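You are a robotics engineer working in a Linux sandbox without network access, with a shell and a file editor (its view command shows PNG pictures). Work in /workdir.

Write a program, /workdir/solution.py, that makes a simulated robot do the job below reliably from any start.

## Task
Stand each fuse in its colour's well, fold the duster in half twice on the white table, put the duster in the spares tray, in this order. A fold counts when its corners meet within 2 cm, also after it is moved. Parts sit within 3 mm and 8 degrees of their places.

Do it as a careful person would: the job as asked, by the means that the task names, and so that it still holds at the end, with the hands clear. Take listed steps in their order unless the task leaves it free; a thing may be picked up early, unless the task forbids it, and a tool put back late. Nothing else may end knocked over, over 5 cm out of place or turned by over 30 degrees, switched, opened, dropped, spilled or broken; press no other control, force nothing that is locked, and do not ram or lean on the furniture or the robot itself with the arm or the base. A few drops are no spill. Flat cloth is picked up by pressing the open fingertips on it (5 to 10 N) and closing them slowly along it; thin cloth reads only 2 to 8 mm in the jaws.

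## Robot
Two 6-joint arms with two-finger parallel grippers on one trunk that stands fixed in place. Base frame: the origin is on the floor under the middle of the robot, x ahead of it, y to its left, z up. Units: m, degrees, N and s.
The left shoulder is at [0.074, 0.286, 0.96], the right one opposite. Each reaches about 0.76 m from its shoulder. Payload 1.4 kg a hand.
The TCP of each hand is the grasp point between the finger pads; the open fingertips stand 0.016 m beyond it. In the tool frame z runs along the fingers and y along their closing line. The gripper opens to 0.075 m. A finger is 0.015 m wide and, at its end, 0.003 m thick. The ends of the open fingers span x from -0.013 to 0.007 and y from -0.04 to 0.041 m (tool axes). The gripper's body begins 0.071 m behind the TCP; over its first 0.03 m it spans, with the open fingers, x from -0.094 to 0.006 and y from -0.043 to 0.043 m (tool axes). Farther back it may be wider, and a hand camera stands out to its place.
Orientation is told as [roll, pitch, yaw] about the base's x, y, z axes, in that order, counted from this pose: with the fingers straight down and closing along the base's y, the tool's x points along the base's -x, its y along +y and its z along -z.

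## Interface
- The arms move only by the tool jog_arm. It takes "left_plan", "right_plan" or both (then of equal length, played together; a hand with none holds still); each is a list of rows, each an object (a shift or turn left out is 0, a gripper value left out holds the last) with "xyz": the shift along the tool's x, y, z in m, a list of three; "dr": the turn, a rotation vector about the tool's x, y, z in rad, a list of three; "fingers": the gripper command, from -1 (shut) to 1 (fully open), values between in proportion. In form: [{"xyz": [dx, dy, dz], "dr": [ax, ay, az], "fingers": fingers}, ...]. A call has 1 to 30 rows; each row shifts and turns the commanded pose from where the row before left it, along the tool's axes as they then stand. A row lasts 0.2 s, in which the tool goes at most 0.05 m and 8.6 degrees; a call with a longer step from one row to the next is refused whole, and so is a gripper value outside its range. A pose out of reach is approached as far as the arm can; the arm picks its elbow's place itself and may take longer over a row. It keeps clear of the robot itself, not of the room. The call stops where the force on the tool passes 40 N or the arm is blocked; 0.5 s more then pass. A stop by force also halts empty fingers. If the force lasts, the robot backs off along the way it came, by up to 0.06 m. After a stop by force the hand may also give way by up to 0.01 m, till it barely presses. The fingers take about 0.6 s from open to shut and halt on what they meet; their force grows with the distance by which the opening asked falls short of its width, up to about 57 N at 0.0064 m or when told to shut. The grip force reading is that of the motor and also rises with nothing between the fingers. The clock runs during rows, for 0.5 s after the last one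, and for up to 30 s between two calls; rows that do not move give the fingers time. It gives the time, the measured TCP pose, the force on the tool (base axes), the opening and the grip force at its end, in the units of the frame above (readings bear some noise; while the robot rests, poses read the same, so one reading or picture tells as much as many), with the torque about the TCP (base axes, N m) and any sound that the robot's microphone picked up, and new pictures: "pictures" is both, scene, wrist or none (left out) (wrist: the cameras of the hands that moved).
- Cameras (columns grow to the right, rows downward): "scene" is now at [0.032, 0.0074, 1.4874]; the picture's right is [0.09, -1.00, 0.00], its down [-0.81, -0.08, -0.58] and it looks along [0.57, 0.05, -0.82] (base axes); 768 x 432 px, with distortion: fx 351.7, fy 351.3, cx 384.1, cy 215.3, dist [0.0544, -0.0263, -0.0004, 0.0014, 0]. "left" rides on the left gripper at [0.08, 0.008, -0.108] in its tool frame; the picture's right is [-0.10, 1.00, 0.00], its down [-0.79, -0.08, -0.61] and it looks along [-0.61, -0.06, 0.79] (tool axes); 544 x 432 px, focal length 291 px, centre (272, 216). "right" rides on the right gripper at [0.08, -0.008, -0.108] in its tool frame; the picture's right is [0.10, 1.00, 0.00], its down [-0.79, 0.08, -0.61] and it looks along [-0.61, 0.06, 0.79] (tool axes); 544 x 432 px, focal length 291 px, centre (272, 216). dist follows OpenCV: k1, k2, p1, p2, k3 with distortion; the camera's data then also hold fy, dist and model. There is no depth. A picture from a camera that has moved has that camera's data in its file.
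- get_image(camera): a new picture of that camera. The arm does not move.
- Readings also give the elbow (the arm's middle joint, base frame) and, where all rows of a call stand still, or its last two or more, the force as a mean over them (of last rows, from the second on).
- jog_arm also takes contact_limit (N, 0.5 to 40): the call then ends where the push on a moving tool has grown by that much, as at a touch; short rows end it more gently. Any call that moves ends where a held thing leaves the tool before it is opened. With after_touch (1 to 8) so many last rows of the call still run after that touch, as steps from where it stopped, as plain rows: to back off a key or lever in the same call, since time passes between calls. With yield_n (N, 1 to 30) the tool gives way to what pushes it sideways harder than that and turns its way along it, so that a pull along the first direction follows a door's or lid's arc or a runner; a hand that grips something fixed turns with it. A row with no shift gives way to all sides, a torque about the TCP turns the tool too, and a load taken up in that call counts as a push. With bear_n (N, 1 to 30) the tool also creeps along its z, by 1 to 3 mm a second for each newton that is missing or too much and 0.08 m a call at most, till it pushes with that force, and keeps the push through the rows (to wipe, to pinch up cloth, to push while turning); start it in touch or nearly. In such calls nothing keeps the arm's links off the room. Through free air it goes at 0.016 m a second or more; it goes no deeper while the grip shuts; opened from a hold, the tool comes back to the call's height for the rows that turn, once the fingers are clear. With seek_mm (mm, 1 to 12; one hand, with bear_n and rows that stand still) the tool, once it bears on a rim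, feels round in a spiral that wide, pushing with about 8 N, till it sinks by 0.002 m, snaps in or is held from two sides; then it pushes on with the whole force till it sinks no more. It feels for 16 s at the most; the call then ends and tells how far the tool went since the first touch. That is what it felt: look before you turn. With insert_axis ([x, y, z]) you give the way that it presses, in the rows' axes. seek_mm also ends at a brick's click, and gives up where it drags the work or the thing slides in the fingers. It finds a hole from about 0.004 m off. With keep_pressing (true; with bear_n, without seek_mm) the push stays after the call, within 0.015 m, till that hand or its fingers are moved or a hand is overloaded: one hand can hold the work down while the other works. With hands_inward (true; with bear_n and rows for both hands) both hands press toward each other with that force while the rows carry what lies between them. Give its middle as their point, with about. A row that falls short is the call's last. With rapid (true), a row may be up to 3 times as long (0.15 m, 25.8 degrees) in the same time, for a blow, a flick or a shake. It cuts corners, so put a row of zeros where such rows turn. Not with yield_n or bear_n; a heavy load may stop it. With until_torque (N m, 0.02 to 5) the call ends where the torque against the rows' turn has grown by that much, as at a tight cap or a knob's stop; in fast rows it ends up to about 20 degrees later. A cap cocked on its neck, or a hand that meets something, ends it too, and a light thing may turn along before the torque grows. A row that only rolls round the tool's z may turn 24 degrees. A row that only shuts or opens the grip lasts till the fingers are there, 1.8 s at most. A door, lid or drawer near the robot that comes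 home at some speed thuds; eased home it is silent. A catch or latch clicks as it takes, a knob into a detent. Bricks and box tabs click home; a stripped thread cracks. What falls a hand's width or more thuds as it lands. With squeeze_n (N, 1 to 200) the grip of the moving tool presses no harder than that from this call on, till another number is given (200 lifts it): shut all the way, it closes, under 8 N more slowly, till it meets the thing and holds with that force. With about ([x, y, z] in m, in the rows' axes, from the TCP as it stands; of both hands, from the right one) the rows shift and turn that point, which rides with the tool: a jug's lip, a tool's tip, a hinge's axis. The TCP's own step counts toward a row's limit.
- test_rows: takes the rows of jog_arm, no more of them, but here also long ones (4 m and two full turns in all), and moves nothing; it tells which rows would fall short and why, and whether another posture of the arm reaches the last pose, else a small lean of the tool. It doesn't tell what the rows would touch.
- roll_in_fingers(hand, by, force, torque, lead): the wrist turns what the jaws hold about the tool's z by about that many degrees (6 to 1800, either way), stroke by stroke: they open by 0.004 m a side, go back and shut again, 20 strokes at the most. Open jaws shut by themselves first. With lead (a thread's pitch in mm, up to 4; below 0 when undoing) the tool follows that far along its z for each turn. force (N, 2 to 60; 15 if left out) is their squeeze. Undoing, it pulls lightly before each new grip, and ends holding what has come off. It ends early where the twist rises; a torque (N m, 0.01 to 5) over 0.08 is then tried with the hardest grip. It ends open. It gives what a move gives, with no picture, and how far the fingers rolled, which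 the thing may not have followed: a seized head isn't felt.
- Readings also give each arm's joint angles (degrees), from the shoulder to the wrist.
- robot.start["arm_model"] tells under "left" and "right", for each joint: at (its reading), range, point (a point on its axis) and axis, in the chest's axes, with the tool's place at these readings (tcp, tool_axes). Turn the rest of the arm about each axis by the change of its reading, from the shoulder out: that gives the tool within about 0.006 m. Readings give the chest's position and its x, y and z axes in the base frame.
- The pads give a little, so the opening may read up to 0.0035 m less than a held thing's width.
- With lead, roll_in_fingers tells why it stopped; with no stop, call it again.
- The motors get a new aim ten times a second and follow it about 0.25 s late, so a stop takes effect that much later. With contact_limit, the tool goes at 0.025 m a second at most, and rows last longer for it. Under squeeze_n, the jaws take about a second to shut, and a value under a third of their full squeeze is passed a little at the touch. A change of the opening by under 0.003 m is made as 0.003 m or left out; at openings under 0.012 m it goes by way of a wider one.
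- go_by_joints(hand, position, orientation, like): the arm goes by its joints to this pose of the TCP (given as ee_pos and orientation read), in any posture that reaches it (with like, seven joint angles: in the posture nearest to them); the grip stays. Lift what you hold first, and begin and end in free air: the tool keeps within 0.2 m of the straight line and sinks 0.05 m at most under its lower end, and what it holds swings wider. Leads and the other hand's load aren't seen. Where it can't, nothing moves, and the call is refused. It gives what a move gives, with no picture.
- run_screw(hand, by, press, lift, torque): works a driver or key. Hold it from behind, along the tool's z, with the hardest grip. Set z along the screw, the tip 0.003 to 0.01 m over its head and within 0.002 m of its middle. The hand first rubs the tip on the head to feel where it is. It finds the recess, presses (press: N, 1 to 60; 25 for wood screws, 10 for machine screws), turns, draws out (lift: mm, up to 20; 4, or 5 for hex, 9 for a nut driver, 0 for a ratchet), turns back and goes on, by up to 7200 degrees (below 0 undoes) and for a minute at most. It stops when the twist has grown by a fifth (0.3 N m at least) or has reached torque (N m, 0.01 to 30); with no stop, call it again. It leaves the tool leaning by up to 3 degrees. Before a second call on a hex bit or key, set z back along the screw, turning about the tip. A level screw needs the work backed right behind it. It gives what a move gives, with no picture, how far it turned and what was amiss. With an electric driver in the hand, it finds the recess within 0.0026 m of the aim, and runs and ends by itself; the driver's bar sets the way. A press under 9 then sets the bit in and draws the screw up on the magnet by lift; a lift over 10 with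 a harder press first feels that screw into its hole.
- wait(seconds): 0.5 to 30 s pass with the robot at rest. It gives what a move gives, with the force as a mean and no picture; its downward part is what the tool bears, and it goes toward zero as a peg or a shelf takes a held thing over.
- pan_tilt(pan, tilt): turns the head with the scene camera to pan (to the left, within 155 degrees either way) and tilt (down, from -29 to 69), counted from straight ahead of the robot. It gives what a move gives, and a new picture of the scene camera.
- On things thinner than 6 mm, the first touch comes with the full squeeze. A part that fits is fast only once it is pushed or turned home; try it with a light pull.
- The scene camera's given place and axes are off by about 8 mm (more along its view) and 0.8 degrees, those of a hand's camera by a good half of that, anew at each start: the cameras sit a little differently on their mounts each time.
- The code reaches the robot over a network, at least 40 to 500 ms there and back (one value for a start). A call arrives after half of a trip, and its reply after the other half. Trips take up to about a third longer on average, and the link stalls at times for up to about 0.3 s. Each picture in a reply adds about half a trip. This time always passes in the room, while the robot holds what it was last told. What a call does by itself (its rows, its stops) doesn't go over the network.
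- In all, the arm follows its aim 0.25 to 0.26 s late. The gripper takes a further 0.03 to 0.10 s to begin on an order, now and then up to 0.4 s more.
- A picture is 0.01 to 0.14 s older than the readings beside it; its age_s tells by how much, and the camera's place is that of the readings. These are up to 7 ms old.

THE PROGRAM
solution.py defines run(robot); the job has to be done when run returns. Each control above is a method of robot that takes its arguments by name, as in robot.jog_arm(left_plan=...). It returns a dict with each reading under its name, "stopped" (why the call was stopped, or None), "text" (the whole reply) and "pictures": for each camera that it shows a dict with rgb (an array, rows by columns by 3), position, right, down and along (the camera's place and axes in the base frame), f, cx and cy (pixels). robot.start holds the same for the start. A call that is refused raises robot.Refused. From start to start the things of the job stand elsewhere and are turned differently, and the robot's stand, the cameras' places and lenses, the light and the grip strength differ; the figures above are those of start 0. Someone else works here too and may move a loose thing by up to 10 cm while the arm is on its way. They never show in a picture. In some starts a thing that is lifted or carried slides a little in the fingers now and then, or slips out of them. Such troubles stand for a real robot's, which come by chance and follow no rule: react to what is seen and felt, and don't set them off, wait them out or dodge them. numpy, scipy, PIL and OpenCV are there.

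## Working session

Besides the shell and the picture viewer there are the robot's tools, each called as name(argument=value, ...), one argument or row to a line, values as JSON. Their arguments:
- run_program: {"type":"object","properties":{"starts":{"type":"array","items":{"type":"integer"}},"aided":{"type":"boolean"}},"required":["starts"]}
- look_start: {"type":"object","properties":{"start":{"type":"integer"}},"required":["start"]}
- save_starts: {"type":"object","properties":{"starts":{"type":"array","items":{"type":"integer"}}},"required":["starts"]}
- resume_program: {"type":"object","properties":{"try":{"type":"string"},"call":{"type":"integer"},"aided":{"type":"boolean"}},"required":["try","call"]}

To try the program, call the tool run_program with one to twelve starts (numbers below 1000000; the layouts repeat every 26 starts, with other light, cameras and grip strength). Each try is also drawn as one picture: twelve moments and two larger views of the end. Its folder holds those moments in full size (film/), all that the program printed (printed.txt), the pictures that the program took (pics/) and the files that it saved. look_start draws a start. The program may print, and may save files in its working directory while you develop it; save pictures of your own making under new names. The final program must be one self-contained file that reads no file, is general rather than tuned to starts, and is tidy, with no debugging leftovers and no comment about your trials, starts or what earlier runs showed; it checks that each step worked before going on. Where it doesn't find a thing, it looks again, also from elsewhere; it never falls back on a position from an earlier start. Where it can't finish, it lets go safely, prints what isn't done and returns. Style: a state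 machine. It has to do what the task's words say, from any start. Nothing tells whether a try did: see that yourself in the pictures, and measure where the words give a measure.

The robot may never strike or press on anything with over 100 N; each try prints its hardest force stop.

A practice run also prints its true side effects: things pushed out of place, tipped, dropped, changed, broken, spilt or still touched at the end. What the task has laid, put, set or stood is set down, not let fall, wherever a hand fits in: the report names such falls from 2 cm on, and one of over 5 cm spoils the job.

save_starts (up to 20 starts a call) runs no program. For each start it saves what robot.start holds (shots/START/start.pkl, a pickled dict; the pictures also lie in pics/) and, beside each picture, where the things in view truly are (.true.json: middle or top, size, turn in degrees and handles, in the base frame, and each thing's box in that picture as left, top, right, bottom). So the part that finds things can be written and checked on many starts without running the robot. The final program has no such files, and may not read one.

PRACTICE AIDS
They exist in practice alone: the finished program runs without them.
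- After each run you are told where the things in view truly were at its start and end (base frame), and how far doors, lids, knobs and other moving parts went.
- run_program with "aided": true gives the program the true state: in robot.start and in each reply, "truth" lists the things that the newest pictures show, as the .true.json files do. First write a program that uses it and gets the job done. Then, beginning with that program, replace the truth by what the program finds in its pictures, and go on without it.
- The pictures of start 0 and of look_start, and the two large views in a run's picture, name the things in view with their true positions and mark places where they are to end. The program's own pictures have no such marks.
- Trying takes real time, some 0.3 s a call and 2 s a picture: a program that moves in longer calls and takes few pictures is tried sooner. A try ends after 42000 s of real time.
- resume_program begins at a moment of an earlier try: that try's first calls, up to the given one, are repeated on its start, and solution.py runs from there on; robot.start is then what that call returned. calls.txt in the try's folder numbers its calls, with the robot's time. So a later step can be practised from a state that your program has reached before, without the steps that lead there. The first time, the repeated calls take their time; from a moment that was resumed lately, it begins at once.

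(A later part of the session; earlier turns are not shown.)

```bash
cd /workdir && cp -r src /tmp/src_062 && wc -l src/* && cat src/f_cloth_job.py
```

```text
  254 src/a_geom.py
  302 src/b_vision.py
  281 src/c_rig.py
  126 src/d_cloth_vision.py
  335 src/e_job.py
  435 src/f_cloth_job.py
    5 src/z_main.py
 1738 total
    # ------------------------------------------------------------------------ handling cloth

    def holds_cloth(self, hands=HANDS):
        return all(0.0006 < self.rig.opening(hand) < 0.016 for hand in hands)

    def close_look(self, hand, guess, height=0.0, play=0):
        """A corner of the duster as a hand's own camera places it, or None."""
        guess = Corner(at_level(guess.tip, self.felt[hand] + height), guess.bearing)
        corner = Outline(self.rig.look(hand), guess.tip, 0.12, 0.001).square_corner(guess, play)
        note('  corner', hand, corner and (np.round(1e3 * corner.tip, 1), np.round(1e3 * (corner.tip - guess.tip)), corner.bearing - guess.bearing, corner.plainness))
        return corner

    def hover(self, pinches, height=0.06):
        self.rig.travel({hand: within_reach(hand, *tips_at(*pinch.spot(Pinch.OPENING, height)))
                         for hand, pinch in pinches.items()},
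                        self.level(height + 0.04), opening=Pinch.OPENING)

    def approach(self, corners, plan, height=0.0):
        """Hover over corners and see them from close by; gives the pinches planned for them."""
        self.hover({hand: plan(hand, corner) for hand, corner in corners.items()})
        seen = {hand: self.close_look(hand, corner, height, 18) for hand, corner in corners.items()}
        return {hand: plan(hand, seen[hand]) for hand in seen} if all(seen.values()) else None

    def pinch_up(self, pinches):
        """Press the open fingertips down and close them slowly; tells whether they hold cloth."""
        rig = self.rig
        rises = rig.press({hand: pinch.spot(Pinch.OPENING) for hand, pinch in pinches.items()},
                          Pinch.FORCE)
        if rises is None:
            return False
        for hand, pinch in pinches.items():
            pinch.pin = pinch.pin + rises[hand] * UP
            self.felt[hand] = pinch.pin[2] - pinch.thickness
        widths = np.linspace(Pinch.OPENING, 0.015, 8)[1:]
        rig.move({hand: [pressing(hand, *pinch.spot(width), Pinch.FORCE) for width in [*widths, 0.004]]
                  for hand, pinch in pinches.items()}, opening=[*widths, 0], onward=True)
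        for hand in pinches:
            if rig.opening(hand) > 0.009 or rig.reply[hand + '_gripper_force'] < 30:
                rig.grip([hand], 0)
        note('   closed', {h: (round(1e3 * rig.opening(h), 1), p.lean, np.round(1e3 * (rig.fingertips(h) - p.pin)))
                           for h, p in pinches.items()})
        return self.holds_cloth(pinches)

    def lead(self, spots, **options):
        """Lead each hand's fingertips through its spots (point, axes), as near as they reach."""
        return self.rig.move({hand: [within_reach(hand, *tips_at(*spot)) for spot in way]
                              for hand, way in spots.items()}, **options)

    def sweep(self, path, yaws, step, **options):
        """Lead both hands abreast over the bench: path gives depth, half their span and height."""
        self.lead({hand: [(self.bench.point(depth, side * half, height), tool(yaws[hand]))
                          for depth, half, height in path] for hand, side in SIDE.items()}, step=step, **options)

    def let_go(self, hands=HANDS, opening=0.06):
        """Open the fingers and lift them off the cloth."""
        rig = self.rig
        rig.grip(hands, opening)
        self.lead({hand: [(rig.fingertips(hand) + rise * UP, rig.pose(hand)[1]) for rise in (0.002, 0.06)]
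                   for hand in hands}, step=0.012, onward=True)

    def drop_step(self):
        """Lower whatever cloth is held onto the table and let go, to begin anew from how it lies."""
        rig = self.rig
        low = {hand: [(at_level(rig.fingertips(hand), self.level(0.03)), rig.pose(hand)[1])]
               for hand in HANDS if self.holds_cloth([hand])}
        if low:
            self.lead(low, step=0.02)
        self.let_go()
        return self.survey_duster

    # -------------------------------------------------------------------------------- duster

    def choose_places(self):
        """Choose the bench (the middle of the near edge of the spread duster), and the place for
        the second fold (the near right corner of the strip): both near, but well on the table."""
        def on_table(point):
            return self.tray.local(point)[0] > TABLE_EDGE + 0.02

        benches = [Frame([x, y, self.tray.table], yaw) for x, y, yaw in itertools.product(
            np.arange(0.3, 0.45, 0.005), np.arange(0.18, 0.3, 0.01), range(2, 16, 2))]
        self.bench = min((bench for bench in benches if on_table(bench.point(-0.01, -0.19)) and on_table(bench.point(-0.01, 0.19)) and min(
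            self.tray.clearance(bench.point(depth, -0.19)) for depth in (0, 0.18, 0.3)) > 0.05),
            key=lambda bench: bench.origin @ [1, 0.5, 0] + 0.001 * bench.yaw, default=None)
        places = [Frame([x, y, self.tray.table], 15) for x, y in itertools.product(
            np.arange(0.385, 0.45, 0.005), np.arange(0.08, 0.15, 0.005))]
        self.place = next((place for place in places if self.tray.clearance(place.origin) > 0.2
                           and on_table(place.origin) and on_table(place.point(0, DUSTER_SIDE))), None)
        if not (self.bench and self.place):
            raise Trouble('there is no room within reach to fold the duster')
        note('bench', self.bench.origin, self.bench.yaw, self.place.origin)
        self.felt = dict.fromkeys(HANDS, self.tray.table)
        return self.survey_duster

    def survey_duster(self):
        """See from the head how the duster lies, and so whether the last step has worked."""
        self.park(['left'])
        self.park()
        view = self.rig.look('scene')
        outline = Outline(view, self.bench.point(0.2, -0.1), 0.6)
        if outline.area < 0.008:
            self.turn_head(self.attempt('find the duster', 5))
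            return self.survey_duster
        self.duster, depth, width = outline.box(self.place.yaw)
        whole = abs(outline.area / (depth * width) - 1) < 0.08
        note('survey', self.duster.origin, self.duster.yaw, 'size', depth, width, outline.area / (depth * width))
        self.corners = {hand: outline.farthest(self.duster.yaw + 135 * SIDE[hand]) for hand in HANDS}
        halved = [abs(size - DUSTER_SIDE / 2) < 0.035 for size in (depth, width)]
        long = abs(gap(*[corner.tip for corner in self.corners.values()]) - DUSTER_SIDE) < 0.025
        if self.folds == 2 and whole and all(halved):
            over_tray = Outline(view, self.tray.point(TRAY_BAY, 0.2, TRAY_HEIGHT), 0.5)
            note('   in tray', [1e3 * np.array([v.min(), v.max()]) for v in self.tray.local(over_tray.rim)])
            inside = self.tray.clearance(over_tray.rim).max() < 0.01
            return self.finish if inside else self.place_square
        if self.folds and whole and halved[0] and long:
            return self.place_strip
        self.folds = 0
        if depth > 0.28 and long:
            return self.pinch_edge
        self.corners = dict(zip(HANDS, sorted(outline.corners()[:2], key=lambda c: -c.tip[1])))
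        return self.pinch_heap

    def pinch_heap(self):
        """Take the two corners that lie plainest."""
        def plan(hand, corner):
            ahead = heading(corner.tip - ARM_BASE[hand])
            return Pinch(hand, corner.inside(0.024), ahead + wrapped(corner.bearing - ahead, 90), 0)

        self.attempt('spread the duster', 6)
        if len(self.corners) < 2:
            raise Trouble('no two corners of the duster lie free')
        self.pinches = self.approach(self.corners, plan)
        return self.spread if self.pinches and self.pinch_up(self.pinches) else self.drop_step

    def spread(self):
        """Let the duster hang from its corners, and lay it down away from the robot."""
        yaws, halfway = {}, {}
        for hand, pinch in self.pinches.items():
            swing = wrapped(self.bench.yaw + 45 * SIDE[hand] - self.corners[hand].bearing)
            yaws[hand] = np.clip(pinch.yaw + swing, -110, 125)
            halfway[hand] = (pinch.yaw + yaws[hand]) / 2
        self.lead({hand: [pinch.spot(0, 0.025)] for hand, pinch in self.pinches.items()},
                  step=0.012, onward=True)
        self.sweep([(0.16, 0.13, 0.16)], halfway, 0.03)
        if not self.holds_cloth():
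            return self.drop_step
        self.sweep([(0.12, 0.15, 0.3), (0.06, 0.16, 0.39), (0, 0.16, 0.39)], yaws, 0.03)
        self.sweep(np.r_[np.linspace((0.01, 0.162, 0.35), (0.3, 0.162, 0.08), 7), [(0.32, 0.162, 0.03)]],
                   yaws, 0.022)
        self.let_go()
        return self.survey_duster

    def pinch_edge(self):
        """Take the near corners of the spread duster."""
        def plan(hand, corner):
            return Pinch(hand, corner.inside(EDGE_PINCH[hand]), corner.bearing - 90 * SIDE[hand], SIDE[hand])

        self.attempt('make the first fold', 6)
        self.insets = dict(EDGE_INSET)
        self.pinches = self.approach(self.corners, plan)
        return self.lift_edge if self.pinches and self.pinch_up(self.pinches) else self.drop_step

    def lift_edge(self):
        yaws = {hand: self.bench.yaw + 45 * SIDE[hand] for hand in HANDS}
        self.lead({hand: [(pinch.pin + 0.025 * UP, tool(pinch.yaw, pinch.lean))]
                   for hand, pinch in self.pinches.items()}, step=0.012, onward=True)
        if not self.holds_cloth():
            return self.drop_step
        self.sweep([(0.03, 0.16, 0.15)], yaws, 0.03)
        return self.lay_half

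    def lay_half(self):
        """Let the duster hang, and lay its lower half down with the free edge toward the robot."""
        yaws = {hand: self.bench.yaw + 45 * SIDE[hand] for hand in HANDS}
        self.attempt('lay the duster out', 12)
        self.sweep([(0, 0.166, 0.3), (-0.06, 0.169, 0.405)], yaws, 0.03)
        self.sweep(np.r_[[(-0.04, 0.169, 0.38)], np.linspace((0.05, 0.169, 0.328), (0.27, 0.169, 0.11), 6)],
                   yaws, 0.022, onward=True)
        self.sweep([(0.27, 0.186, 0.11)], yaws, 0.006, onward=True)
        self.span = gap(*[self.rig.fingertips(hand) for hand in HANDS])
        self.sweep([(0.27, self.span / 2 - 0.005, 0.11)], yaws, 0.008, onward=True)
        note('taut', round(1e3 * self.span))
        return self.fold_back if self.holds_cloth() else self.drop_step

    def fold_back(self):
        """The first fold: bring the held corners back onto the free ones."""
        def spots(corners, *stages):
            """Each stage: how far round the crease (degrees), and how much slack the cloth has."""
            ways = {}
            for hand, corner in corners.items():
                crease = Frame(Frame(at_level(corner.tip, self.felt[hand]), yaw).point(
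                    DUSTER_SIDE / 2, -FIRST_SHIFT - SIDE[hand] * ((DUSTER_SIDE - self.span) / 2 + SLACK)), yaw)
                radius = DUSTER_SIDE / 2 - self.insets[hand]
                ways[hand] = [(crease.point(*(radius - slack) * toward(angle)[[0, 2, 1]]),
                               tool(yaw + 45 * SIDE[hand])) for angle, slack in stages]
            return ways

        outline = Outline(self.rig.look('scene'), self.bench.point(0.1, 0), 0.35)
        if outline.area < 0.03:
            return self.drop_step
        left, right = (outline.farthest(self.bench.yaw + 135 * SIDE[hand]).tip for hand in HANDS)
        yaw, middle = heading(left - right) - 90, (left + right) / 2
        depth, along = Frame(middle, yaw).local(outline.rim)
        crooked = np.ptp(depth[(depth < 0.06) & (np.abs(along) < 0.165)])
        note('laid', middle, yaw, gap(left, right), crooked)
        if abs(gap(left, right) - DUSTER_SIDE) > 0.035 or gap(middle, self.bench.origin) > 0.16:
            return self.drop_step
        if crooked > 0.014 and self.tries['lay the duster out'] % 4:
            return self.lay_half
        free = {hand: Corner(Frame(middle, yaw).point(0, side * DUSTER_SIDE / 2), yaw + 135 * side)
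                for hand, side in SIDE.items()}
        self.lead(spots(free, (88, ARC + 0.017), (107, ARC + 0.006), (124, ARC)), step=0.016)
        seen = {}
        for stage in (150, 0.018), (159, 0.015), (146, 0.036):
            self.lead(spots(free, stage), step=0.014)
            seen = {hand: seen.get(hand) or self.close_look(hand, free[hand]) for hand in HANDS}
            if all(seen.values()):
                break
        free = {hand: seen[hand] or free[hand] for hand in HANDS}
        self.set_down(spots(free, (167, 0.006), (172, 0.005)))
        self.duster = Frame(free['right'].tip, yaw)
        return self.check_crease

    def check_crease(self):
        """See whether the crease runs through the middle; if not, fold again with more or less play."""
        misses = {}
        for hand in HANDS:
            end = Frame(at_level(self.rig.fingertips(hand), self.felt[hand] + LAYER), self.duster.yaw)
            outline = Outline(self.rig.look(hand), end.point(0.09, 0), 0.16, 0.001)
            depth = outline.across(Frame(end.point(0.09, -0.03 * SIDE[hand]), end.yaw))
            note('   crease', hand, depth)
            if depth and abs(depth - DUSTER_SIDE / 2) > 0.0115:
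                misses[hand] = depth - DUSTER_SIDE / 2
        if misses and self.tries['lay the duster out'] % 4:
            for hand, miss in misses.items():
                self.insets[hand] -= 0.008 * np.sign(miss)
            return self.lay_half
        self.let_go(opening=FULL_OPENING)
        self.folds = 1
        return self.survey_duster

    def set_down(self, spots):
        """Lead the held cloth through its spots, and to the last of them with care."""
        self.lead({hand: way[:-1] for hand, way in spots.items()}, step=0.012, onward=True)
        self.rig.arrive({hand: within_reach(hand, *tips_at(*way[-1])) for hand, way in spots.items()},
                        passes=2)
        note('   aimed', {h: np.round(1e3 * self.rig.fingertips(h), 1) for h in spots}, peek(self, spots if self.folds else []))

    def place_strip(self):
        """Slide the strip, under a fingertip at each end, to where both hands reach its right end."""
        def plan(hand, corner):
            return Pinch(hand, corner.inside(0.05), corner.bearing - 90 * SIDE[hand], 0, 2)

        rig = self.rig
        self.attempt('make the second fold', 6)
        starts = self.approach(self.corners, plan, LAYER)
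        if not starts:
            return self.survey_duster
        span, strokes = gap(starts['left'].pin, starts['right'].pin), {}
        for hand, pinch in starts.items():
            start = pinch.pin + 0.03 * toward(pinch.yaw - 45 * SIDE[hand])
            end = at_level(self.place.point(0.065, 0.036 + span * (hand == 'left')), start[2])
            yaw = heading(start + end - 2 * ARM_BASE[hand])
            strokes[hand] = start, end, tool(yaw, max(Pinch(hand, point, yaw, 0).lean for point in (start, end)) + 6 * (hand == 'right'))
        rig.travel({hand: tips_at(start + 0.04 * UP, axes) for hand, (start, _, axes) in strokes.items()},
                   self.level(0.04), opening=0)
        rises = rig.press({hand: (start, axes) for hand, (start, _, axes) in strokes.items()}, 4)
        if rises is None:
            return self.drop_step
        rig.move({hand: [pressing(hand, end + rises[hand] * UP, axes, 4)] for hand, (_, end, axes) in strokes.items()},
                 step=0.008, onward=True)
        self.let_go(opening=0)
        return self.raise_end

    def scoop(self, way):
        """Slide the right hand's lower fingertip along the table, through spots (point, axes), and
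        close on the cloth that has come to lie on it; tells whether there is any."""
        def jaws(point, axes, opening, rise):
            return point + axes[:, 1] * (opening + 0.0046) / 2 + rise * UP, axes

        rig, wide = self.rig, 0.048
        rig.travel({'right': tips_at(*jaws(*way[0], wide, 0.04))}, self.level(0.07), opening=wide)
        rises = rig.press({'right': jaws(*way[0], wide, 0)}, 1)
        if rises is None:
            return False
        for spot in way[1:]:
            rig.move({'right': [pressing('right', *jaws(*spot, wide, rises['right']), 1)]}, step=0.006, onward=True)
            note('   slid', np.round(1e3 * (rig.fingertips('right') - jaws(*spot, wide, rises['right'])[0])), far_tip(self, jaws))
        rig.move({'right': [tips_at(*jaws(*way[-1], width, rises['right'] + 0.003)) for width in (0.032, 0.02, 0.012)]},
                 opening=[0.03, 0.014, 0], onward=True)
        rig.grip(['right'], 0)
        note('   closed', {'right': (round(1e3 * rig.opening('right'), 1), 0)}, peek(self, ['right', 'scene'][:3 - self.folds]), in_tool(self))
        return self.holds_cloth(['right'])

    def raise_end(self):
        """Pinch the strip's right end at its crease in the left hand, and raise it a little."""
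        def plan(hand, corner):
            pin = Frame(corner.tip, corner.bearing + 45).point(-CREASE_INSET, CREASE_PINCH)
            pinch = Pinch(hand, at_level(pin, self.felt[hand]), corner.bearing + 45, -1, 2)
            pinch.lean += 6
            return pinch

        place = self.place
        self.lead({'left': [(place.point(0.1, 0.3, 0.1), tool(place.yaw)), (place.point(0.19, 0.25, 0.08), tool(place.yaw))],
                   'right': [(place.point(0.02, 0, 0.11), sidelong(place.yaw + 40, 60, -70)),
                             (place.point(-0.005, -0.025, 0.07), sidelong(place.yaw + ENTRY[2], 35, -90))]})
        self.pinches = self.approach({'left': Corner(place.point(0.18, 0), place.yaw - 45)}, plan, 3 * LAYER)
        corner = self.close_look('right', Corner(place.origin, place.yaw - 135), 2 * LAYER)
        if not (corner and self.pinches and self.pinch_up(self.pinches)):
            return self.drop_step
        self.duster = Frame(at_level(corner.tip, self.felt['right']), place.yaw)
        pinch = self.pinches['left']
        self.lead({'left': [(Frame(pinch.pin, place.yaw).point(share * RAISE[0], 0, share * RAISE[1]), stance(place.yaw, pinch.lean, share * 30))
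                            for share in (0.4, 1)]}, step=0.012, onward=True)
        return self.take_corners

    def take_corners(self):
        """Run a finger of the right hand under the raised end to its two corners, and take them."""
        note('   end', self.duster.point(0.018, -0.008), far_tip(self, None, None))
        entry = self.duster.local(self.rig.fingertips('left'))[0] - ENTRY[0]
        way = (entry, -0.023, ENTRY[2]), (entry, *ENTRY[1:]), HOLD
        held = self.scoop([(self.duster.point(depth, left), sidelong(self.duster.yaw + by, 28, -90))
                           for depth, left, by in way])
        return self.fold_over if held else self.drop_step

    def fold_over(self):
        """The second fold: lift the right end, which draws the strip along, and turn it over."""
        def spots(origins, *stages):
            """Each stage: how far left and up, and the right hand's bearing, slope and roll."""
            return {hand: [(Frame(origins[hand], yaw).point(0, left, height),
                            stance(yaw - 26, 0, 50) if hand == 'left' else sidelong(yaw + right[0], *right[1:]))
                           for left, height, right in stages] for hand in HANDS}

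        def landings(corners):
            right = Frame(Frame(corners['right'].tip, yaw).point(*LANDING), yaw)
            places = {'right': right.origin, 'left': right.point(LAND_SPAN, right.local(corners['left'].tip)[1] - 0.04)}
            return {hand: at_level(places[hand], self.felt[hand] + LAND_Z[hand]) for hand in HANDS}

        yaw = self.place.yaw
        grips = {hand: at_level(self.rig.fingertips(hand), self.felt[hand]) for hand in HANDS}
        self.lead(spots(grips, (-0.02, 0.05, (HOLD[2], 32, -75)), (-0.145, 0.085, (15, 35, -45)),
                        (-0.195, 0.135, (5, 35, -20)), (-0.225, 0.155, (0, 35, -10))), step=0.014, onward=True)
        outline = Outline(self.rig.look('scene'), self.place.point(0.1, 0), 0.25)
        if outline.area < 0.012 or not self.holds_cloth():
            return self.drop_step
        stack = outline.farthest(yaw + 135)
        note('   stack', stack.tip, in_tool(self))
        fixed = {'right': stack, 'left': Corner(Frame(stack.tip, yaw).point(0.18, 0), yaw + 45)}
        self.lead(spots(landings(fixed), (-0.12, 0.12, (-4, 38, 30))), step=0.014, onward=True)
        seen = {}
        for left, height in (-0.055, 0.075), (-0.03, 0.045), (-0.075, 0.09):
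            self.lead(spots(landings(fixed), (left, height, (-6, 38, 60))), step=0.014, onward=True)
            seen = {hand: seen.get(hand) or self.close_look(hand, fixed[hand], 2 * LAYER) for hand in HANDS}
            if all(seen.values()):
                break
        fixed = {hand: seen[hand] or fixed[hand] for hand in HANDS}
        self.set_down(spots(landings(fixed), (-0.006, 0.014, LAND_POSE), (0, 0, LAND_POSE)))
        note('   landed', in_tool(self))
        self.slip_out('left', yaw + 90, 0.026)
        self.lead({'left': [(self.rig.fingertips('left') + 0.1 * toward(yaw + 80) + 0.02 * UP, stance(yaw - 10, 15, 45))]})
        note('   alone', in_tool(self))
        self.slip_out('right', yaw + SLIP, 0.016, np.radians(20) * UP)
        self.folds = 2
        return self.survey_duster

    def slip_out(self, hand, bearing, opening, swing=np.zeros(3), climb=0.15):
        """Open a hand a little, and draw its lower finger out from under the cloth."""
        rig = self.rig
        tips, axes = rig.fingertips(hand), rig.pose(hand)[1]
        rig.grip([hand], opening)
        self.lead({hand: [(tips + by * toward(bearing) + rise * UP, turn(by / 0.055 * swing) @ axes)
                          for by, rise in ((0.025, 0.015 * climb), (0.042, 0.045 * climb), (0.055, 0.06))]},
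                  step=0.008, onward=True)
        note('   released', peek(self, [hand]))

    def place_square(self):
        """Slide the folded duster, under the open fingertips, into line with the tray's bay."""
        rig, tray = self.rig, self.tray
        self.attempt('put the duster in the tray', 5)
        goal = Frame(tray.point(TRAY_BAY - 0.11, TRAY_HALF_WIDTH + 0.18), tray.yaw)
        start, end = (Pinch('right', at_level(frame.point(0.06, 0.08), self.felt['right']), frame.yaw + 15, 0, 4)
                      for frame in (self.duster, goal))
        start.lean = end.lean = max(start.lean, end.lean)
        self.hover({'right': start}, 0.03)
        rises = rig.press({'right': start.spot(Pinch.OPENING)}, 4)
        if rises is None:
            return self.drop_step
        rig.move({'right': [pressing('right', *end.spot(Pinch.OPENING, rises['right']), 4)]}, step=0.012, onward=True)
        self.let_go(['right'], Pinch.OPENING)
        self.duster = goal
        return self.take_square

    def take_square(self):
        """Take the folded duster by its right edge, which is the second crease."""
        self.hover({'right': Pinch('right', self.duster.point(0.02, 0.02), self.duster.yaw, 0)})
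        corner = self.close_look('right', Corner(self.duster.origin, self.duster.yaw - 135), 2 * LAYER, 18)
        if not corner:
            return self.survey_duster
        square = Frame(at_level(corner.tip, self.felt['right']), corner.bearing + 135)
        way = [square.point(*spot) for spot in SQUARE_WAY]
        axes = self.from_the_right([point + rise * UP for point in way for rise in (0.02, 0.07)], SCOOP_SLOPE)
        return self.stow if self.scoop([(point, axes) for point in way]) else self.drop_step

    def from_the_right(self, points, slope):
        """Upright-closing axes that point as far to the left as lets the right hand reach points."""
        for by in range(60, 0, -5):
            axes = sidelong(self.tray.yaw + by, slope, -90)
            if all(reachable('right', *tips_at(point, axes), elbow=30) for point in points):
                break
        note('   by', by)
        return axes

    def stow(self):
        """Draw the duster along the table, over the tray's rim and into its bay."""
        def point(left, height):
            along = np.interp(left, (0.15, first), (TRAY_BAY, depth))
            return at_level(self.tray.point(along, left), self.felt['right'] + height)

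        depth, first = self.tray.local(self.rig.fingertips('right'))
        way = [point(*stage) for stage in ((first - 0.02, 0.03), (0.17, 0.065), (0.1, 0.065), (0, 0.05), (-0.035, 0.04))]
        axes = self.from_the_right(way + [point(-0.08, 0.026)], 38)
        self.lead({'right': [(stage, axes) for stage in way]}, step=0.01, onward=True)
        outline = Outline(self.rig.look('scene'), self.tray.point(TRAY_BAY, 0, 0.02), 0.3)
        if not self.holds_cloth(['right']) or outline.area < 0.008:
            return self.drop_step
        tips, (depths, lefts) = self.tray.local(self.rig.fingertips('right')), self.tray.local(outline.rim)
        end = self.tray.point(tips[0] + np.clip(TRAY_BAY - (depths.min() + depths.max()) / 2, -0.03, 0.03),
                              np.clip(tips[1] + 0.094 - lefts.max(), -0.085, -0.045))
        note('   last', tips, self.tray.local(end), outline.box(self.tray.yaw)[0].yaw - self.tray.yaw)
        self.set_down({'right': [(at_level(end, self.felt['right'] + height), axes) for height in (0.034, 0.026)]})
        back = heading(axes @ WRIST_IN_TOOL)
        self.slip_out('right', back, 0.02, np.radians(24) * toward(back - 90), 0.5)
        return self.survey_duster

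    def finish(self):
        self.to_do.clear()
```

```bash
cd /workdir && cat src/e_job.py
```

```text
# ------------------------------------------------------------------------------------- the job

# Views of the wells for calibrating: yaw, lean to the left, distance, slant.
RING_VIEWS = {'right': ((0, 0, 0.28, 17), (55, 0, 0.24, 17), (95, 0, 0.25, 17), (-55, 0, 0.24, 17),
                        (0, 16, 0.24, 17), (0, -16, 0.24, 17)),
              'left': ((-60, 0, 0.42, 24), (-110, 0, 0.34, 24), (-70, 0, 0.30, 20), (-15, 0, 0.34, 24))}
FUSE_OPENING = 0.042
TABLE_EDGE = -0.137
EDGE_PINCH = {'left': 0.045, 'right': 0.034}
EDGE_INSET = {'left': 0.022, 'right': 0.014}
FIRST_SHIFT, SLACK, ARC = 0.01, 0.004, 0.014
CREASE_PINCH, CREASE_INSET = 0.045, 0.022
RAISE, ENTRY, HOLD = (0, 0.022), (0.07, 0.029, 55), (0.038, 0.025, 28)
LANDING, LAND_SPAN, SLIP = (0.039, -0.038), 0.104, 110
SCOOP_SLOPE, SQUARE_WAY = 18, ((0.165, -0.022), (0.165, 0.032), (0.09, 0.036))
LAND_Z, LAND_POSE = {'left': 0.028, 'right': 0.02}, (-8, 38, 85)


def fuse_hold(fuse, axes):
    """The TCP for gripping a standing fuse: as deep as its well lets the fingers go."""
    return fuse.top - 0.017 * UP - axes @ [-0.004, 0.0, -0.001]


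class Job:
    """The state machine. Each state is a method that does a step and returns the next state."""

    def __init__(self, robot):
        self.rig, self.tries = Rig(robot), collections.Counter()
        self.tray = None
        self.loose, self.seated = {}, set()
        self.fuse = self.grasp = self.held = None
        self.bench = self.place = self.duster = self.corners = self.pinches = None
        self.felt, self.folds, self.span, self.insets = {}, 0, None, None
        self.to_do = ['stand the fuses in their wells', 'fold the duster twice',
                      'put the duster in the tray']

    def run(self, state):
        while state:
            try:
                state = state()
            except (Trouble, self.rig.robot.Refused) as trouble:
                print('Stopped:', trouble)
                state = None if state == self.give_up else self.give_up
        print('Not done: ' + '; '.join(self.to_do) if self.to_do else 'The job is done.')

    def attempt(self, what, limit):
        self.tries[what] += 1
        if self.tries[what] > limit:
            raise Trouble(f'could not {what}')
        return self.tries[what]

    def level(self, height):
        return self.tray.table + height

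    def park(self, hands=HANDS):
        """Take hands out of the head's view, but not beyond the ends of the table."""
        right = self.tray.origin[1] - 0.15 if self.tray else -0.38
        places = {'left': np.array([0.27, 0.46, 0.96]), 'right': np.array([0.27, max(right, -0.48), 0.96])}
        away = {hand: (places[hand], tool(0)) for hand in hands
                if np.linalg.norm(self.rig.pose(hand)[0] - places[hand]) > 0.03}
        if away:
            self.rig.travel(away, self.level(0.14) if self.tray else 0.94)

    def turn_head(self, attempt):
        """Look another way, differently at each attempt."""
        pan, tilt = self.rig.robot.start['head pan, tilt']
        self.rig.robot.pan_tilt(pan=pan + (-20, 10, -8)[attempt % 3],
                                tilt=min(tilt + (4, -6)[attempt % 2], 68))

    def give_up(self):
        """Set down what the hands hold, let go and draw back."""
        for hand in HANDS:
            if self.tray and 0.001 < self.rig.opening(hand) < 0.025:
                position, axes = self.rig.pose(hand)
                self.rig.move({hand: [(at_level(position, self.level(0.02)), axes)]}, contact_limit=4)
            self.rig.grip([hand], FUSE_OPENING)
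        self.park()

    # -------------------------------------------------------------------------- calibration

    def find_tray(self):
        attempt = self.attempt('find the tray', 6)
        self.tray = None
        self.park()
        self.rig.grip(HANDS, FULL_OPENING)
        if attempt > 1:
            self.turn_head(attempt)
        view = self.rig.picture('scene')
        self.tray = tray_from_rings(view, find_rings(view))
        return self.calibrate if self.tray else self.find_tray

    def calibrate(self):
        rig, shots, tips, whole = self.rig, [], {}, None
        scene = rig.picture('scene')
        for hand in ('right', 'left'):
            for yaw, lean, distance, slant in RING_VIEWS[hand]:
                pose = viewpoint(hand, self.tray.origin, tool(yaw, lean, 90), distance,
                                 self.level(0.13), slant)
                if pose:
                    rig.travel({hand: pose}, self.level(0.13))
                    view = rig.picture(hand)
                    rings = find_rings(view, self.tray)
                    shots.append((hand, view, *rig.reading(hand), rings))
                    if len(rings) == len(COLOURS):
                        whole = whole or tray_from_rings(view, rings)
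            bare = self.tray.point(-0.02, 0.27 + 0.05 * (hand == 'left'), 0.14)
            rig.travel({hand: within_reach(hand, bare, tool(self.tray.yaw))}, self.level(0.13))
            view, (position, axes) = rig.picture(hand), rig.reading(hand)
            self.park([hand])
            ground = np.max([view.rgb] + [shot[1].rgb for shot in shots if shot[0] == hand], 0)
            pixels = fingertip_pixels(ground, view.project(position + OPEN_APEXES @ axes.T))
            if pixels is not None:
                tips[hand] = view, position, axes, pixels
        if whole is None or len(tips) < 2:
            return self.find_tray
        models, head_errors, tray, misfit = calibrate(
            [shot for shot in shots if shot[4]], tips, (scene, find_rings(scene, whole)), whole)
        note('calibrated', misfit, [len(shot[4]) for shot in shots], tray.origin, tray.yaw)
        if misfit > 2:
            return self.find_tray
        rig.models, rig.head_errors, self.tray = models, head_errors, tray
        return self.survey_fuses

    # -------------------------------------------------------------------------------- fuses

    def seat(self, colour):
        """A fuse as it stands in its well."""
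        well = self.tray.well(colour)
        return Fuse(colour, at_level(well, self.level(WELL_FLOOR + FUSE_LENGTH / 2)), UP, well[2])

    def is_seated(self, view, colour):
        seat = self.seat(colour)
        seen = seat.fitted(view, 0.003 * np.eye(3)[:2], reaches=(3, 2))
        hole = view.sample(self.tray.well(colour) + circle(0.5 * WELL_RADIUS, 8)[0])
        if colour_name(hole):
            note('seated?', colour, colour_name(hole), seen.support(view), gap(seen.middle, seat.middle))
        return (colour_name(hole) == colour and seen.support(view) > 0.2
                and gap(seen.middle, seat.middle) < 0.005)

    def note_fuses(self, view, middle, half):
        """Take note of the loose fuses that stand round about a place; tells their colours."""
        found = {}
        for support, fuse in standing_fuses(view, at_level(middle, self.level(FUSE_LENGTH)), half):
            if (support > 0.38 and fuse.colour not in self.seated
                    and self.tray.clearance(fuse.middle) > 0.004):
                found.setdefault(fuse.colour, fuse)
        self.loose.update(found)
        return set(found)

    def survey_fuses(self):
        """See from the head which fuses are in their wells and where the others are."""
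        self.park()
        view = self.rig.look('scene')
        self.tray = locate_tray(view, self.tray) or self.tray
        self.seated = {colour for colour in COLOURS if self.is_seated(view, colour)}
        self.loose = {}
        if len(self.seated) == len(COLOURS):
            self.to_do.remove('stand the fuses in their wells')
            return self.choose_places
        self.note_fuses(view, self.tray.point(0, 0.05), 0.36)
        note('survey', self.seated, {c: f.middle for c, f in self.loose.items()})
        return self.choose_fuse if len(self.loose) + len(self.seated) == len(COLOURS) \
            else self.search_fuses

    def search_fuses(self):
        """Look for the fuses that the head doesn't see with the right hand's camera."""
        self.attempt('find all the fuses', 12)
        for depth, left in ((-0.1, 0.0), (-0.1, -0.14), (-0.1, 0.16), (0.05, 0.22), (0.05, -0.16)):
            target = self.tray.point(depth, left)
            poses = [viewpoint('right', target, tool(yaw), 0.28, self.level(0.13), 20)
                     for yaw in (0, 45, -45, 80)]
            if any(poses) and len(self.loose) + len(self.seated) < len(COLOURS):
                self.rig.travel({'right': next(filter(None, poses))}, self.level(0.13))
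                view = self.rig.look('right')
                self.seated |= {colour for colour in COLOURS if self.is_seated(view, colour)}
                self.note_fuses(view, target, 0.25)
        return self.choose_fuse if self.loose else self.survey_fuses

    def obstacles(self, colour):
        """The middles of the fuses other than this one."""
        others = [fuse for c, fuse in self.loose.items() if c != colour]
        return np.array([fuse.middle for fuse in others + [self.seat(c) for c in self.seated]]
                        ).reshape(-1, 3)

    def plan_grasp(self, fuse):
        """The cost, and the tool axes for picking a fuse up and for standing it in its well."""
        others = self.obstacles(fuse.colour)

        def cost(fuse, yaw, lean, opening):
            axes = tool(yaw, lean)
            position, top = fuse_hold(fuse, axes), fuse.top
            if not (reachable('right', position, axes) and reachable('right', position + 0.06 * UP, axes)):
                return np.inf
            ahead, aside = (others - top) @ toward(yaw), np.abs((others - top) @ toward(yaw + 90))
            room = np.hypot(np.maximum(np.abs(ahead - 0.008) - 0.02, 0),
                            np.maximum(aside - opening / 2 - 0.012, 0)) - FUSE_RADIUS
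            return 6000 * max(0, 0.012 - room.min(initial=1)) + 0.1 * abs(yaw - 10)

        best = np.inf, None, None
        for lean in range(0, 37, 4):
            picks = {yaw: cost(fuse, yaw, lean, FUSE_OPENING) for yaw in range(-90, 121, 10)}
            puts = {yaw: cost(self.seat(fuse.colour), yaw, lean, 0.034) + 0.2 * abs(yaw - self.tray.yaw)
                    for yaw in range(-60, 91, 10)}
            pick, put = min(picks, key=picks.get), min(puts, key=puts.get)
            if picks[pick] + puts[put] + lean < best[0]:
                best = picks[pick] + puts[put] + lean, tool(pick, lean), tool(put, lean)
        return best

    def choose_fuse(self):
        costs = {colour: self.plan_grasp(fuse)[0] + 200 * self.tray.clearance(fuse.middle)
                 + 40 * self.tries[f'pick up the {colour} fuse'] for colour, fuse in self.loose.items()}
        self.fuse = self.loose[min(costs, key=costs.get)]
        return self.approach_fuse

    def approach_fuse(self):
        """Hover over the fuse and see it from close by, till it is where the hand goes down."""
        rig, colour = self.rig, self.fuse.colour
        self.attempt(f'pick up the {colour} fuse', 10)
        cost, *self.grasp = self.plan_grasp(self.fuse)
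        if cost == np.inf:
            raise Trouble(f'the {colour} fuse is out of reach')
        hover = fuse_hold(self.fuse, self.grasp[0]) + 0.06 * UP, self.grasp[0]
        rig.travel({'right': hover}, self.level(0.11), opening=FUSE_OPENING)
        view = rig.look('right')
        if colour not in self.note_fuses(view, self.fuse.middle, 0.13):
            return self.survey_fuses
        moved, self.fuse = gap(self.fuse.middle, self.loose[colour].middle), self.loose[colour]
        note('fuse', colour, self.fuse.middle, 'moved', moved)
        return self.approach_fuse if moved > 0.012 else self.grasp_fuse

    def grasp_fuse(self):
        rig, axes = self.rig, self.grasp[0]
        position = fuse_hold(self.fuse, axes)
        rig.arrive({'right': (position + 0.04 * UP, axes)})
        if rig.move({'right': [(position, axes)]}, step=0.01, onward=True, contact_limit=8):
            rig.jog({'right': [{'fingers': fingers(2 * FUSE_RADIUS + 0.005)}, {'fingers': -1}]})
            if self.holds_fuse():
                position, axes = rig.pose('right')
                note('grasped', (self.fuse.top - position) @ axes, rig.opening('right'))
                self.held = Fuse(self.fuse.colour, (self.fuse.middle - position) @ axes * [1, 0, 1],
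                                 axes[2] * [1, 0, 1])
                return self.carry_fuse
        return self.withdraw

    def holds_fuse(self):
        return (abs(self.rig.opening('right') - 2 * FUSE_RADIUS + 0.001) < 0.004
                and self.rig.reply['right_gripper_force'] > 20)

    def withdraw(self):
        """Open the fingers and rise straight up, clear of the fuses."""
        self.rig.grip(['right'], 0.034 if self.rig.opening('right') < 0.03 else FUSE_OPENING)
        position, axes = self.rig.pose('right')
        self.rig.move({'right': [(at_level(position, max(position[2] + 0.05, self.level(0.1))), axes)]},
                      step=0.015)
        return self.survey_fuses

    def in_hand(self):
        """The held fuse, in the base frame."""
        position, axes = self.rig.pose('right')
        return Fuse(self.held.colour, position + axes @ self.held.middle, axes @ self.held.axis)

    def upright_at(self, foot, axes):
        """The pose, near these axes, that holds the fuse upright with its foot at a point."""
        axes = turn(np.cross(axes @ self.held.axis, UP)) @ axes
        return foot - axes @ self.held.foot, axes

    def carry_fuse(self):
        """Take the fuse to its well: low where the way is free, else over the other fuses."""
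        start, well = self.fuse.foot, self.tray.well(self.fuse.colour)
        others = self.obstacles(self.fuse.colour)

        def free(way):
            points = np.concatenate([np.linspace(a, b, 20) for a, b in zip(way, way[1:])])
            return np.linalg.norm(flat(points[:, None] - others), axis=2).min(initial=1) > 0.038

        ways = [[start, well]] + [[start, well - depth * toward(self.tray.yaw), well]
                                  for depth in (0.05, 0.09, -0.05)]
        way = next(filter(free, ways), None)
        points = np.concatenate([np.linspace(a, b, 2 + int(gap(a, b) / 0.012))[1:]
                                 for a, b in itertools.pairwise([start] + (way or ways[0]))])
        depth, _ = self.tray.local(points)
        ground = np.where(depth > 0.01, TRAY_HEIGHT, WELL_TOP)
        ground = np.clip(ground + 0.02 - self.tray.clearance(points), 0, ground) if way else FUSE_LENGTH + 0.004
        points[:, 2] = self.level(ground + 0.012)
        rotation = turn_between(*self.grasp)
        route = [within_reach('right', *self.upright_at(point, turn(share * rotation) @ self.grasp[0]))
                 for point, share in zip(points, np.linspace(0, 1, len(points)))]
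        route.append(self.upright_at(well + 0.012 * UP, self.grasp[1]))
        self.rig.move({'right': route}, step=0.02)
        return self.aim_fuse if self.holds_fuse() else self.withdraw

    def aim_fuse(self):
        """See how the fuse sits in the fingers, and where its well is."""
        self.attempt(f'get the {self.fuse.colour} fuse into its well', 8)
        view, expected = self.rig.look('right'), self.in_hand()
        position, axes = self.rig.pose('right')
        seen = held_fuse(view, expected, axes)
        note('in hand', seen.support(view), (seen.foot - expected.foot) @ axes,
             np.degrees(np.cross(expected.axis, seen.axis)) @ axes)
        if seen.support(view) > 0.3:
            self.held = Fuse(seen.colour, (seen.middle - position) @ axes, seen.axis @ axes)
        tray = locate_tray(view, self.tray)
        if tray is None:
            self.rig.shift('right', 0.06 * UP)
            tray = locate_tray(self.rig.look('scene'), self.tray)
            if tray is None:
                return self.aim_fuse
        moved, self.tray = gap(tray.well(seen.colour), self.tray.well(seen.colour)), tray
        note('tray moved', moved)
        if moved < 0.012:
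            return self.insert_fuse
        self.fuse = self.in_hand()
        self.grasp[0] = self.rig.pose('right')[1]
        return self.carry_fuse

    def insert_fuse(self):
        rig, colour = self.rig, self.fuse.colour
        well = self.tray.well(colour)
        floor = at_level(well, self.level(WELL_FLOOR))
        rig.arrive({'right': self.upright_at(well + 0.004 * UP, self.grasp[1])}, 0.0007, 4)
        rig.move({'right': [self.upright_at(floor - 0.003 * UP, self.grasp[1])]}, step=0.006, onward=True)
        note('  lowered', 1e3 * (self.in_hand().foot - floor), rig.reply['right_wrist_force'])
        if not self.holds_fuse():
            return self.withdraw
        if 0.003 < self.in_hand().foot[2] - floor[2] < 0.013:
            rig.move({'right': [self.upright_at(floor - 0.016 * UP, self.grasp[1])]}, step=0.006,
                     onward=True)
            note('  pushed', 1e3 * (self.in_hand().foot - floor), rig.reply['right_wrist_force'])
        if self.in_hand().foot[2] > floor[2] + 0.008:
            rig.move({'right': [self.upright_at(well + 0.012 * UP, self.grasp[1])]}, step=0.012,
                     onward=True)
            return self.aim_fuse
        rig.move({'right': [rig.pose('right')]}, step=0.006, onward=True)
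        return self.withdraw
```

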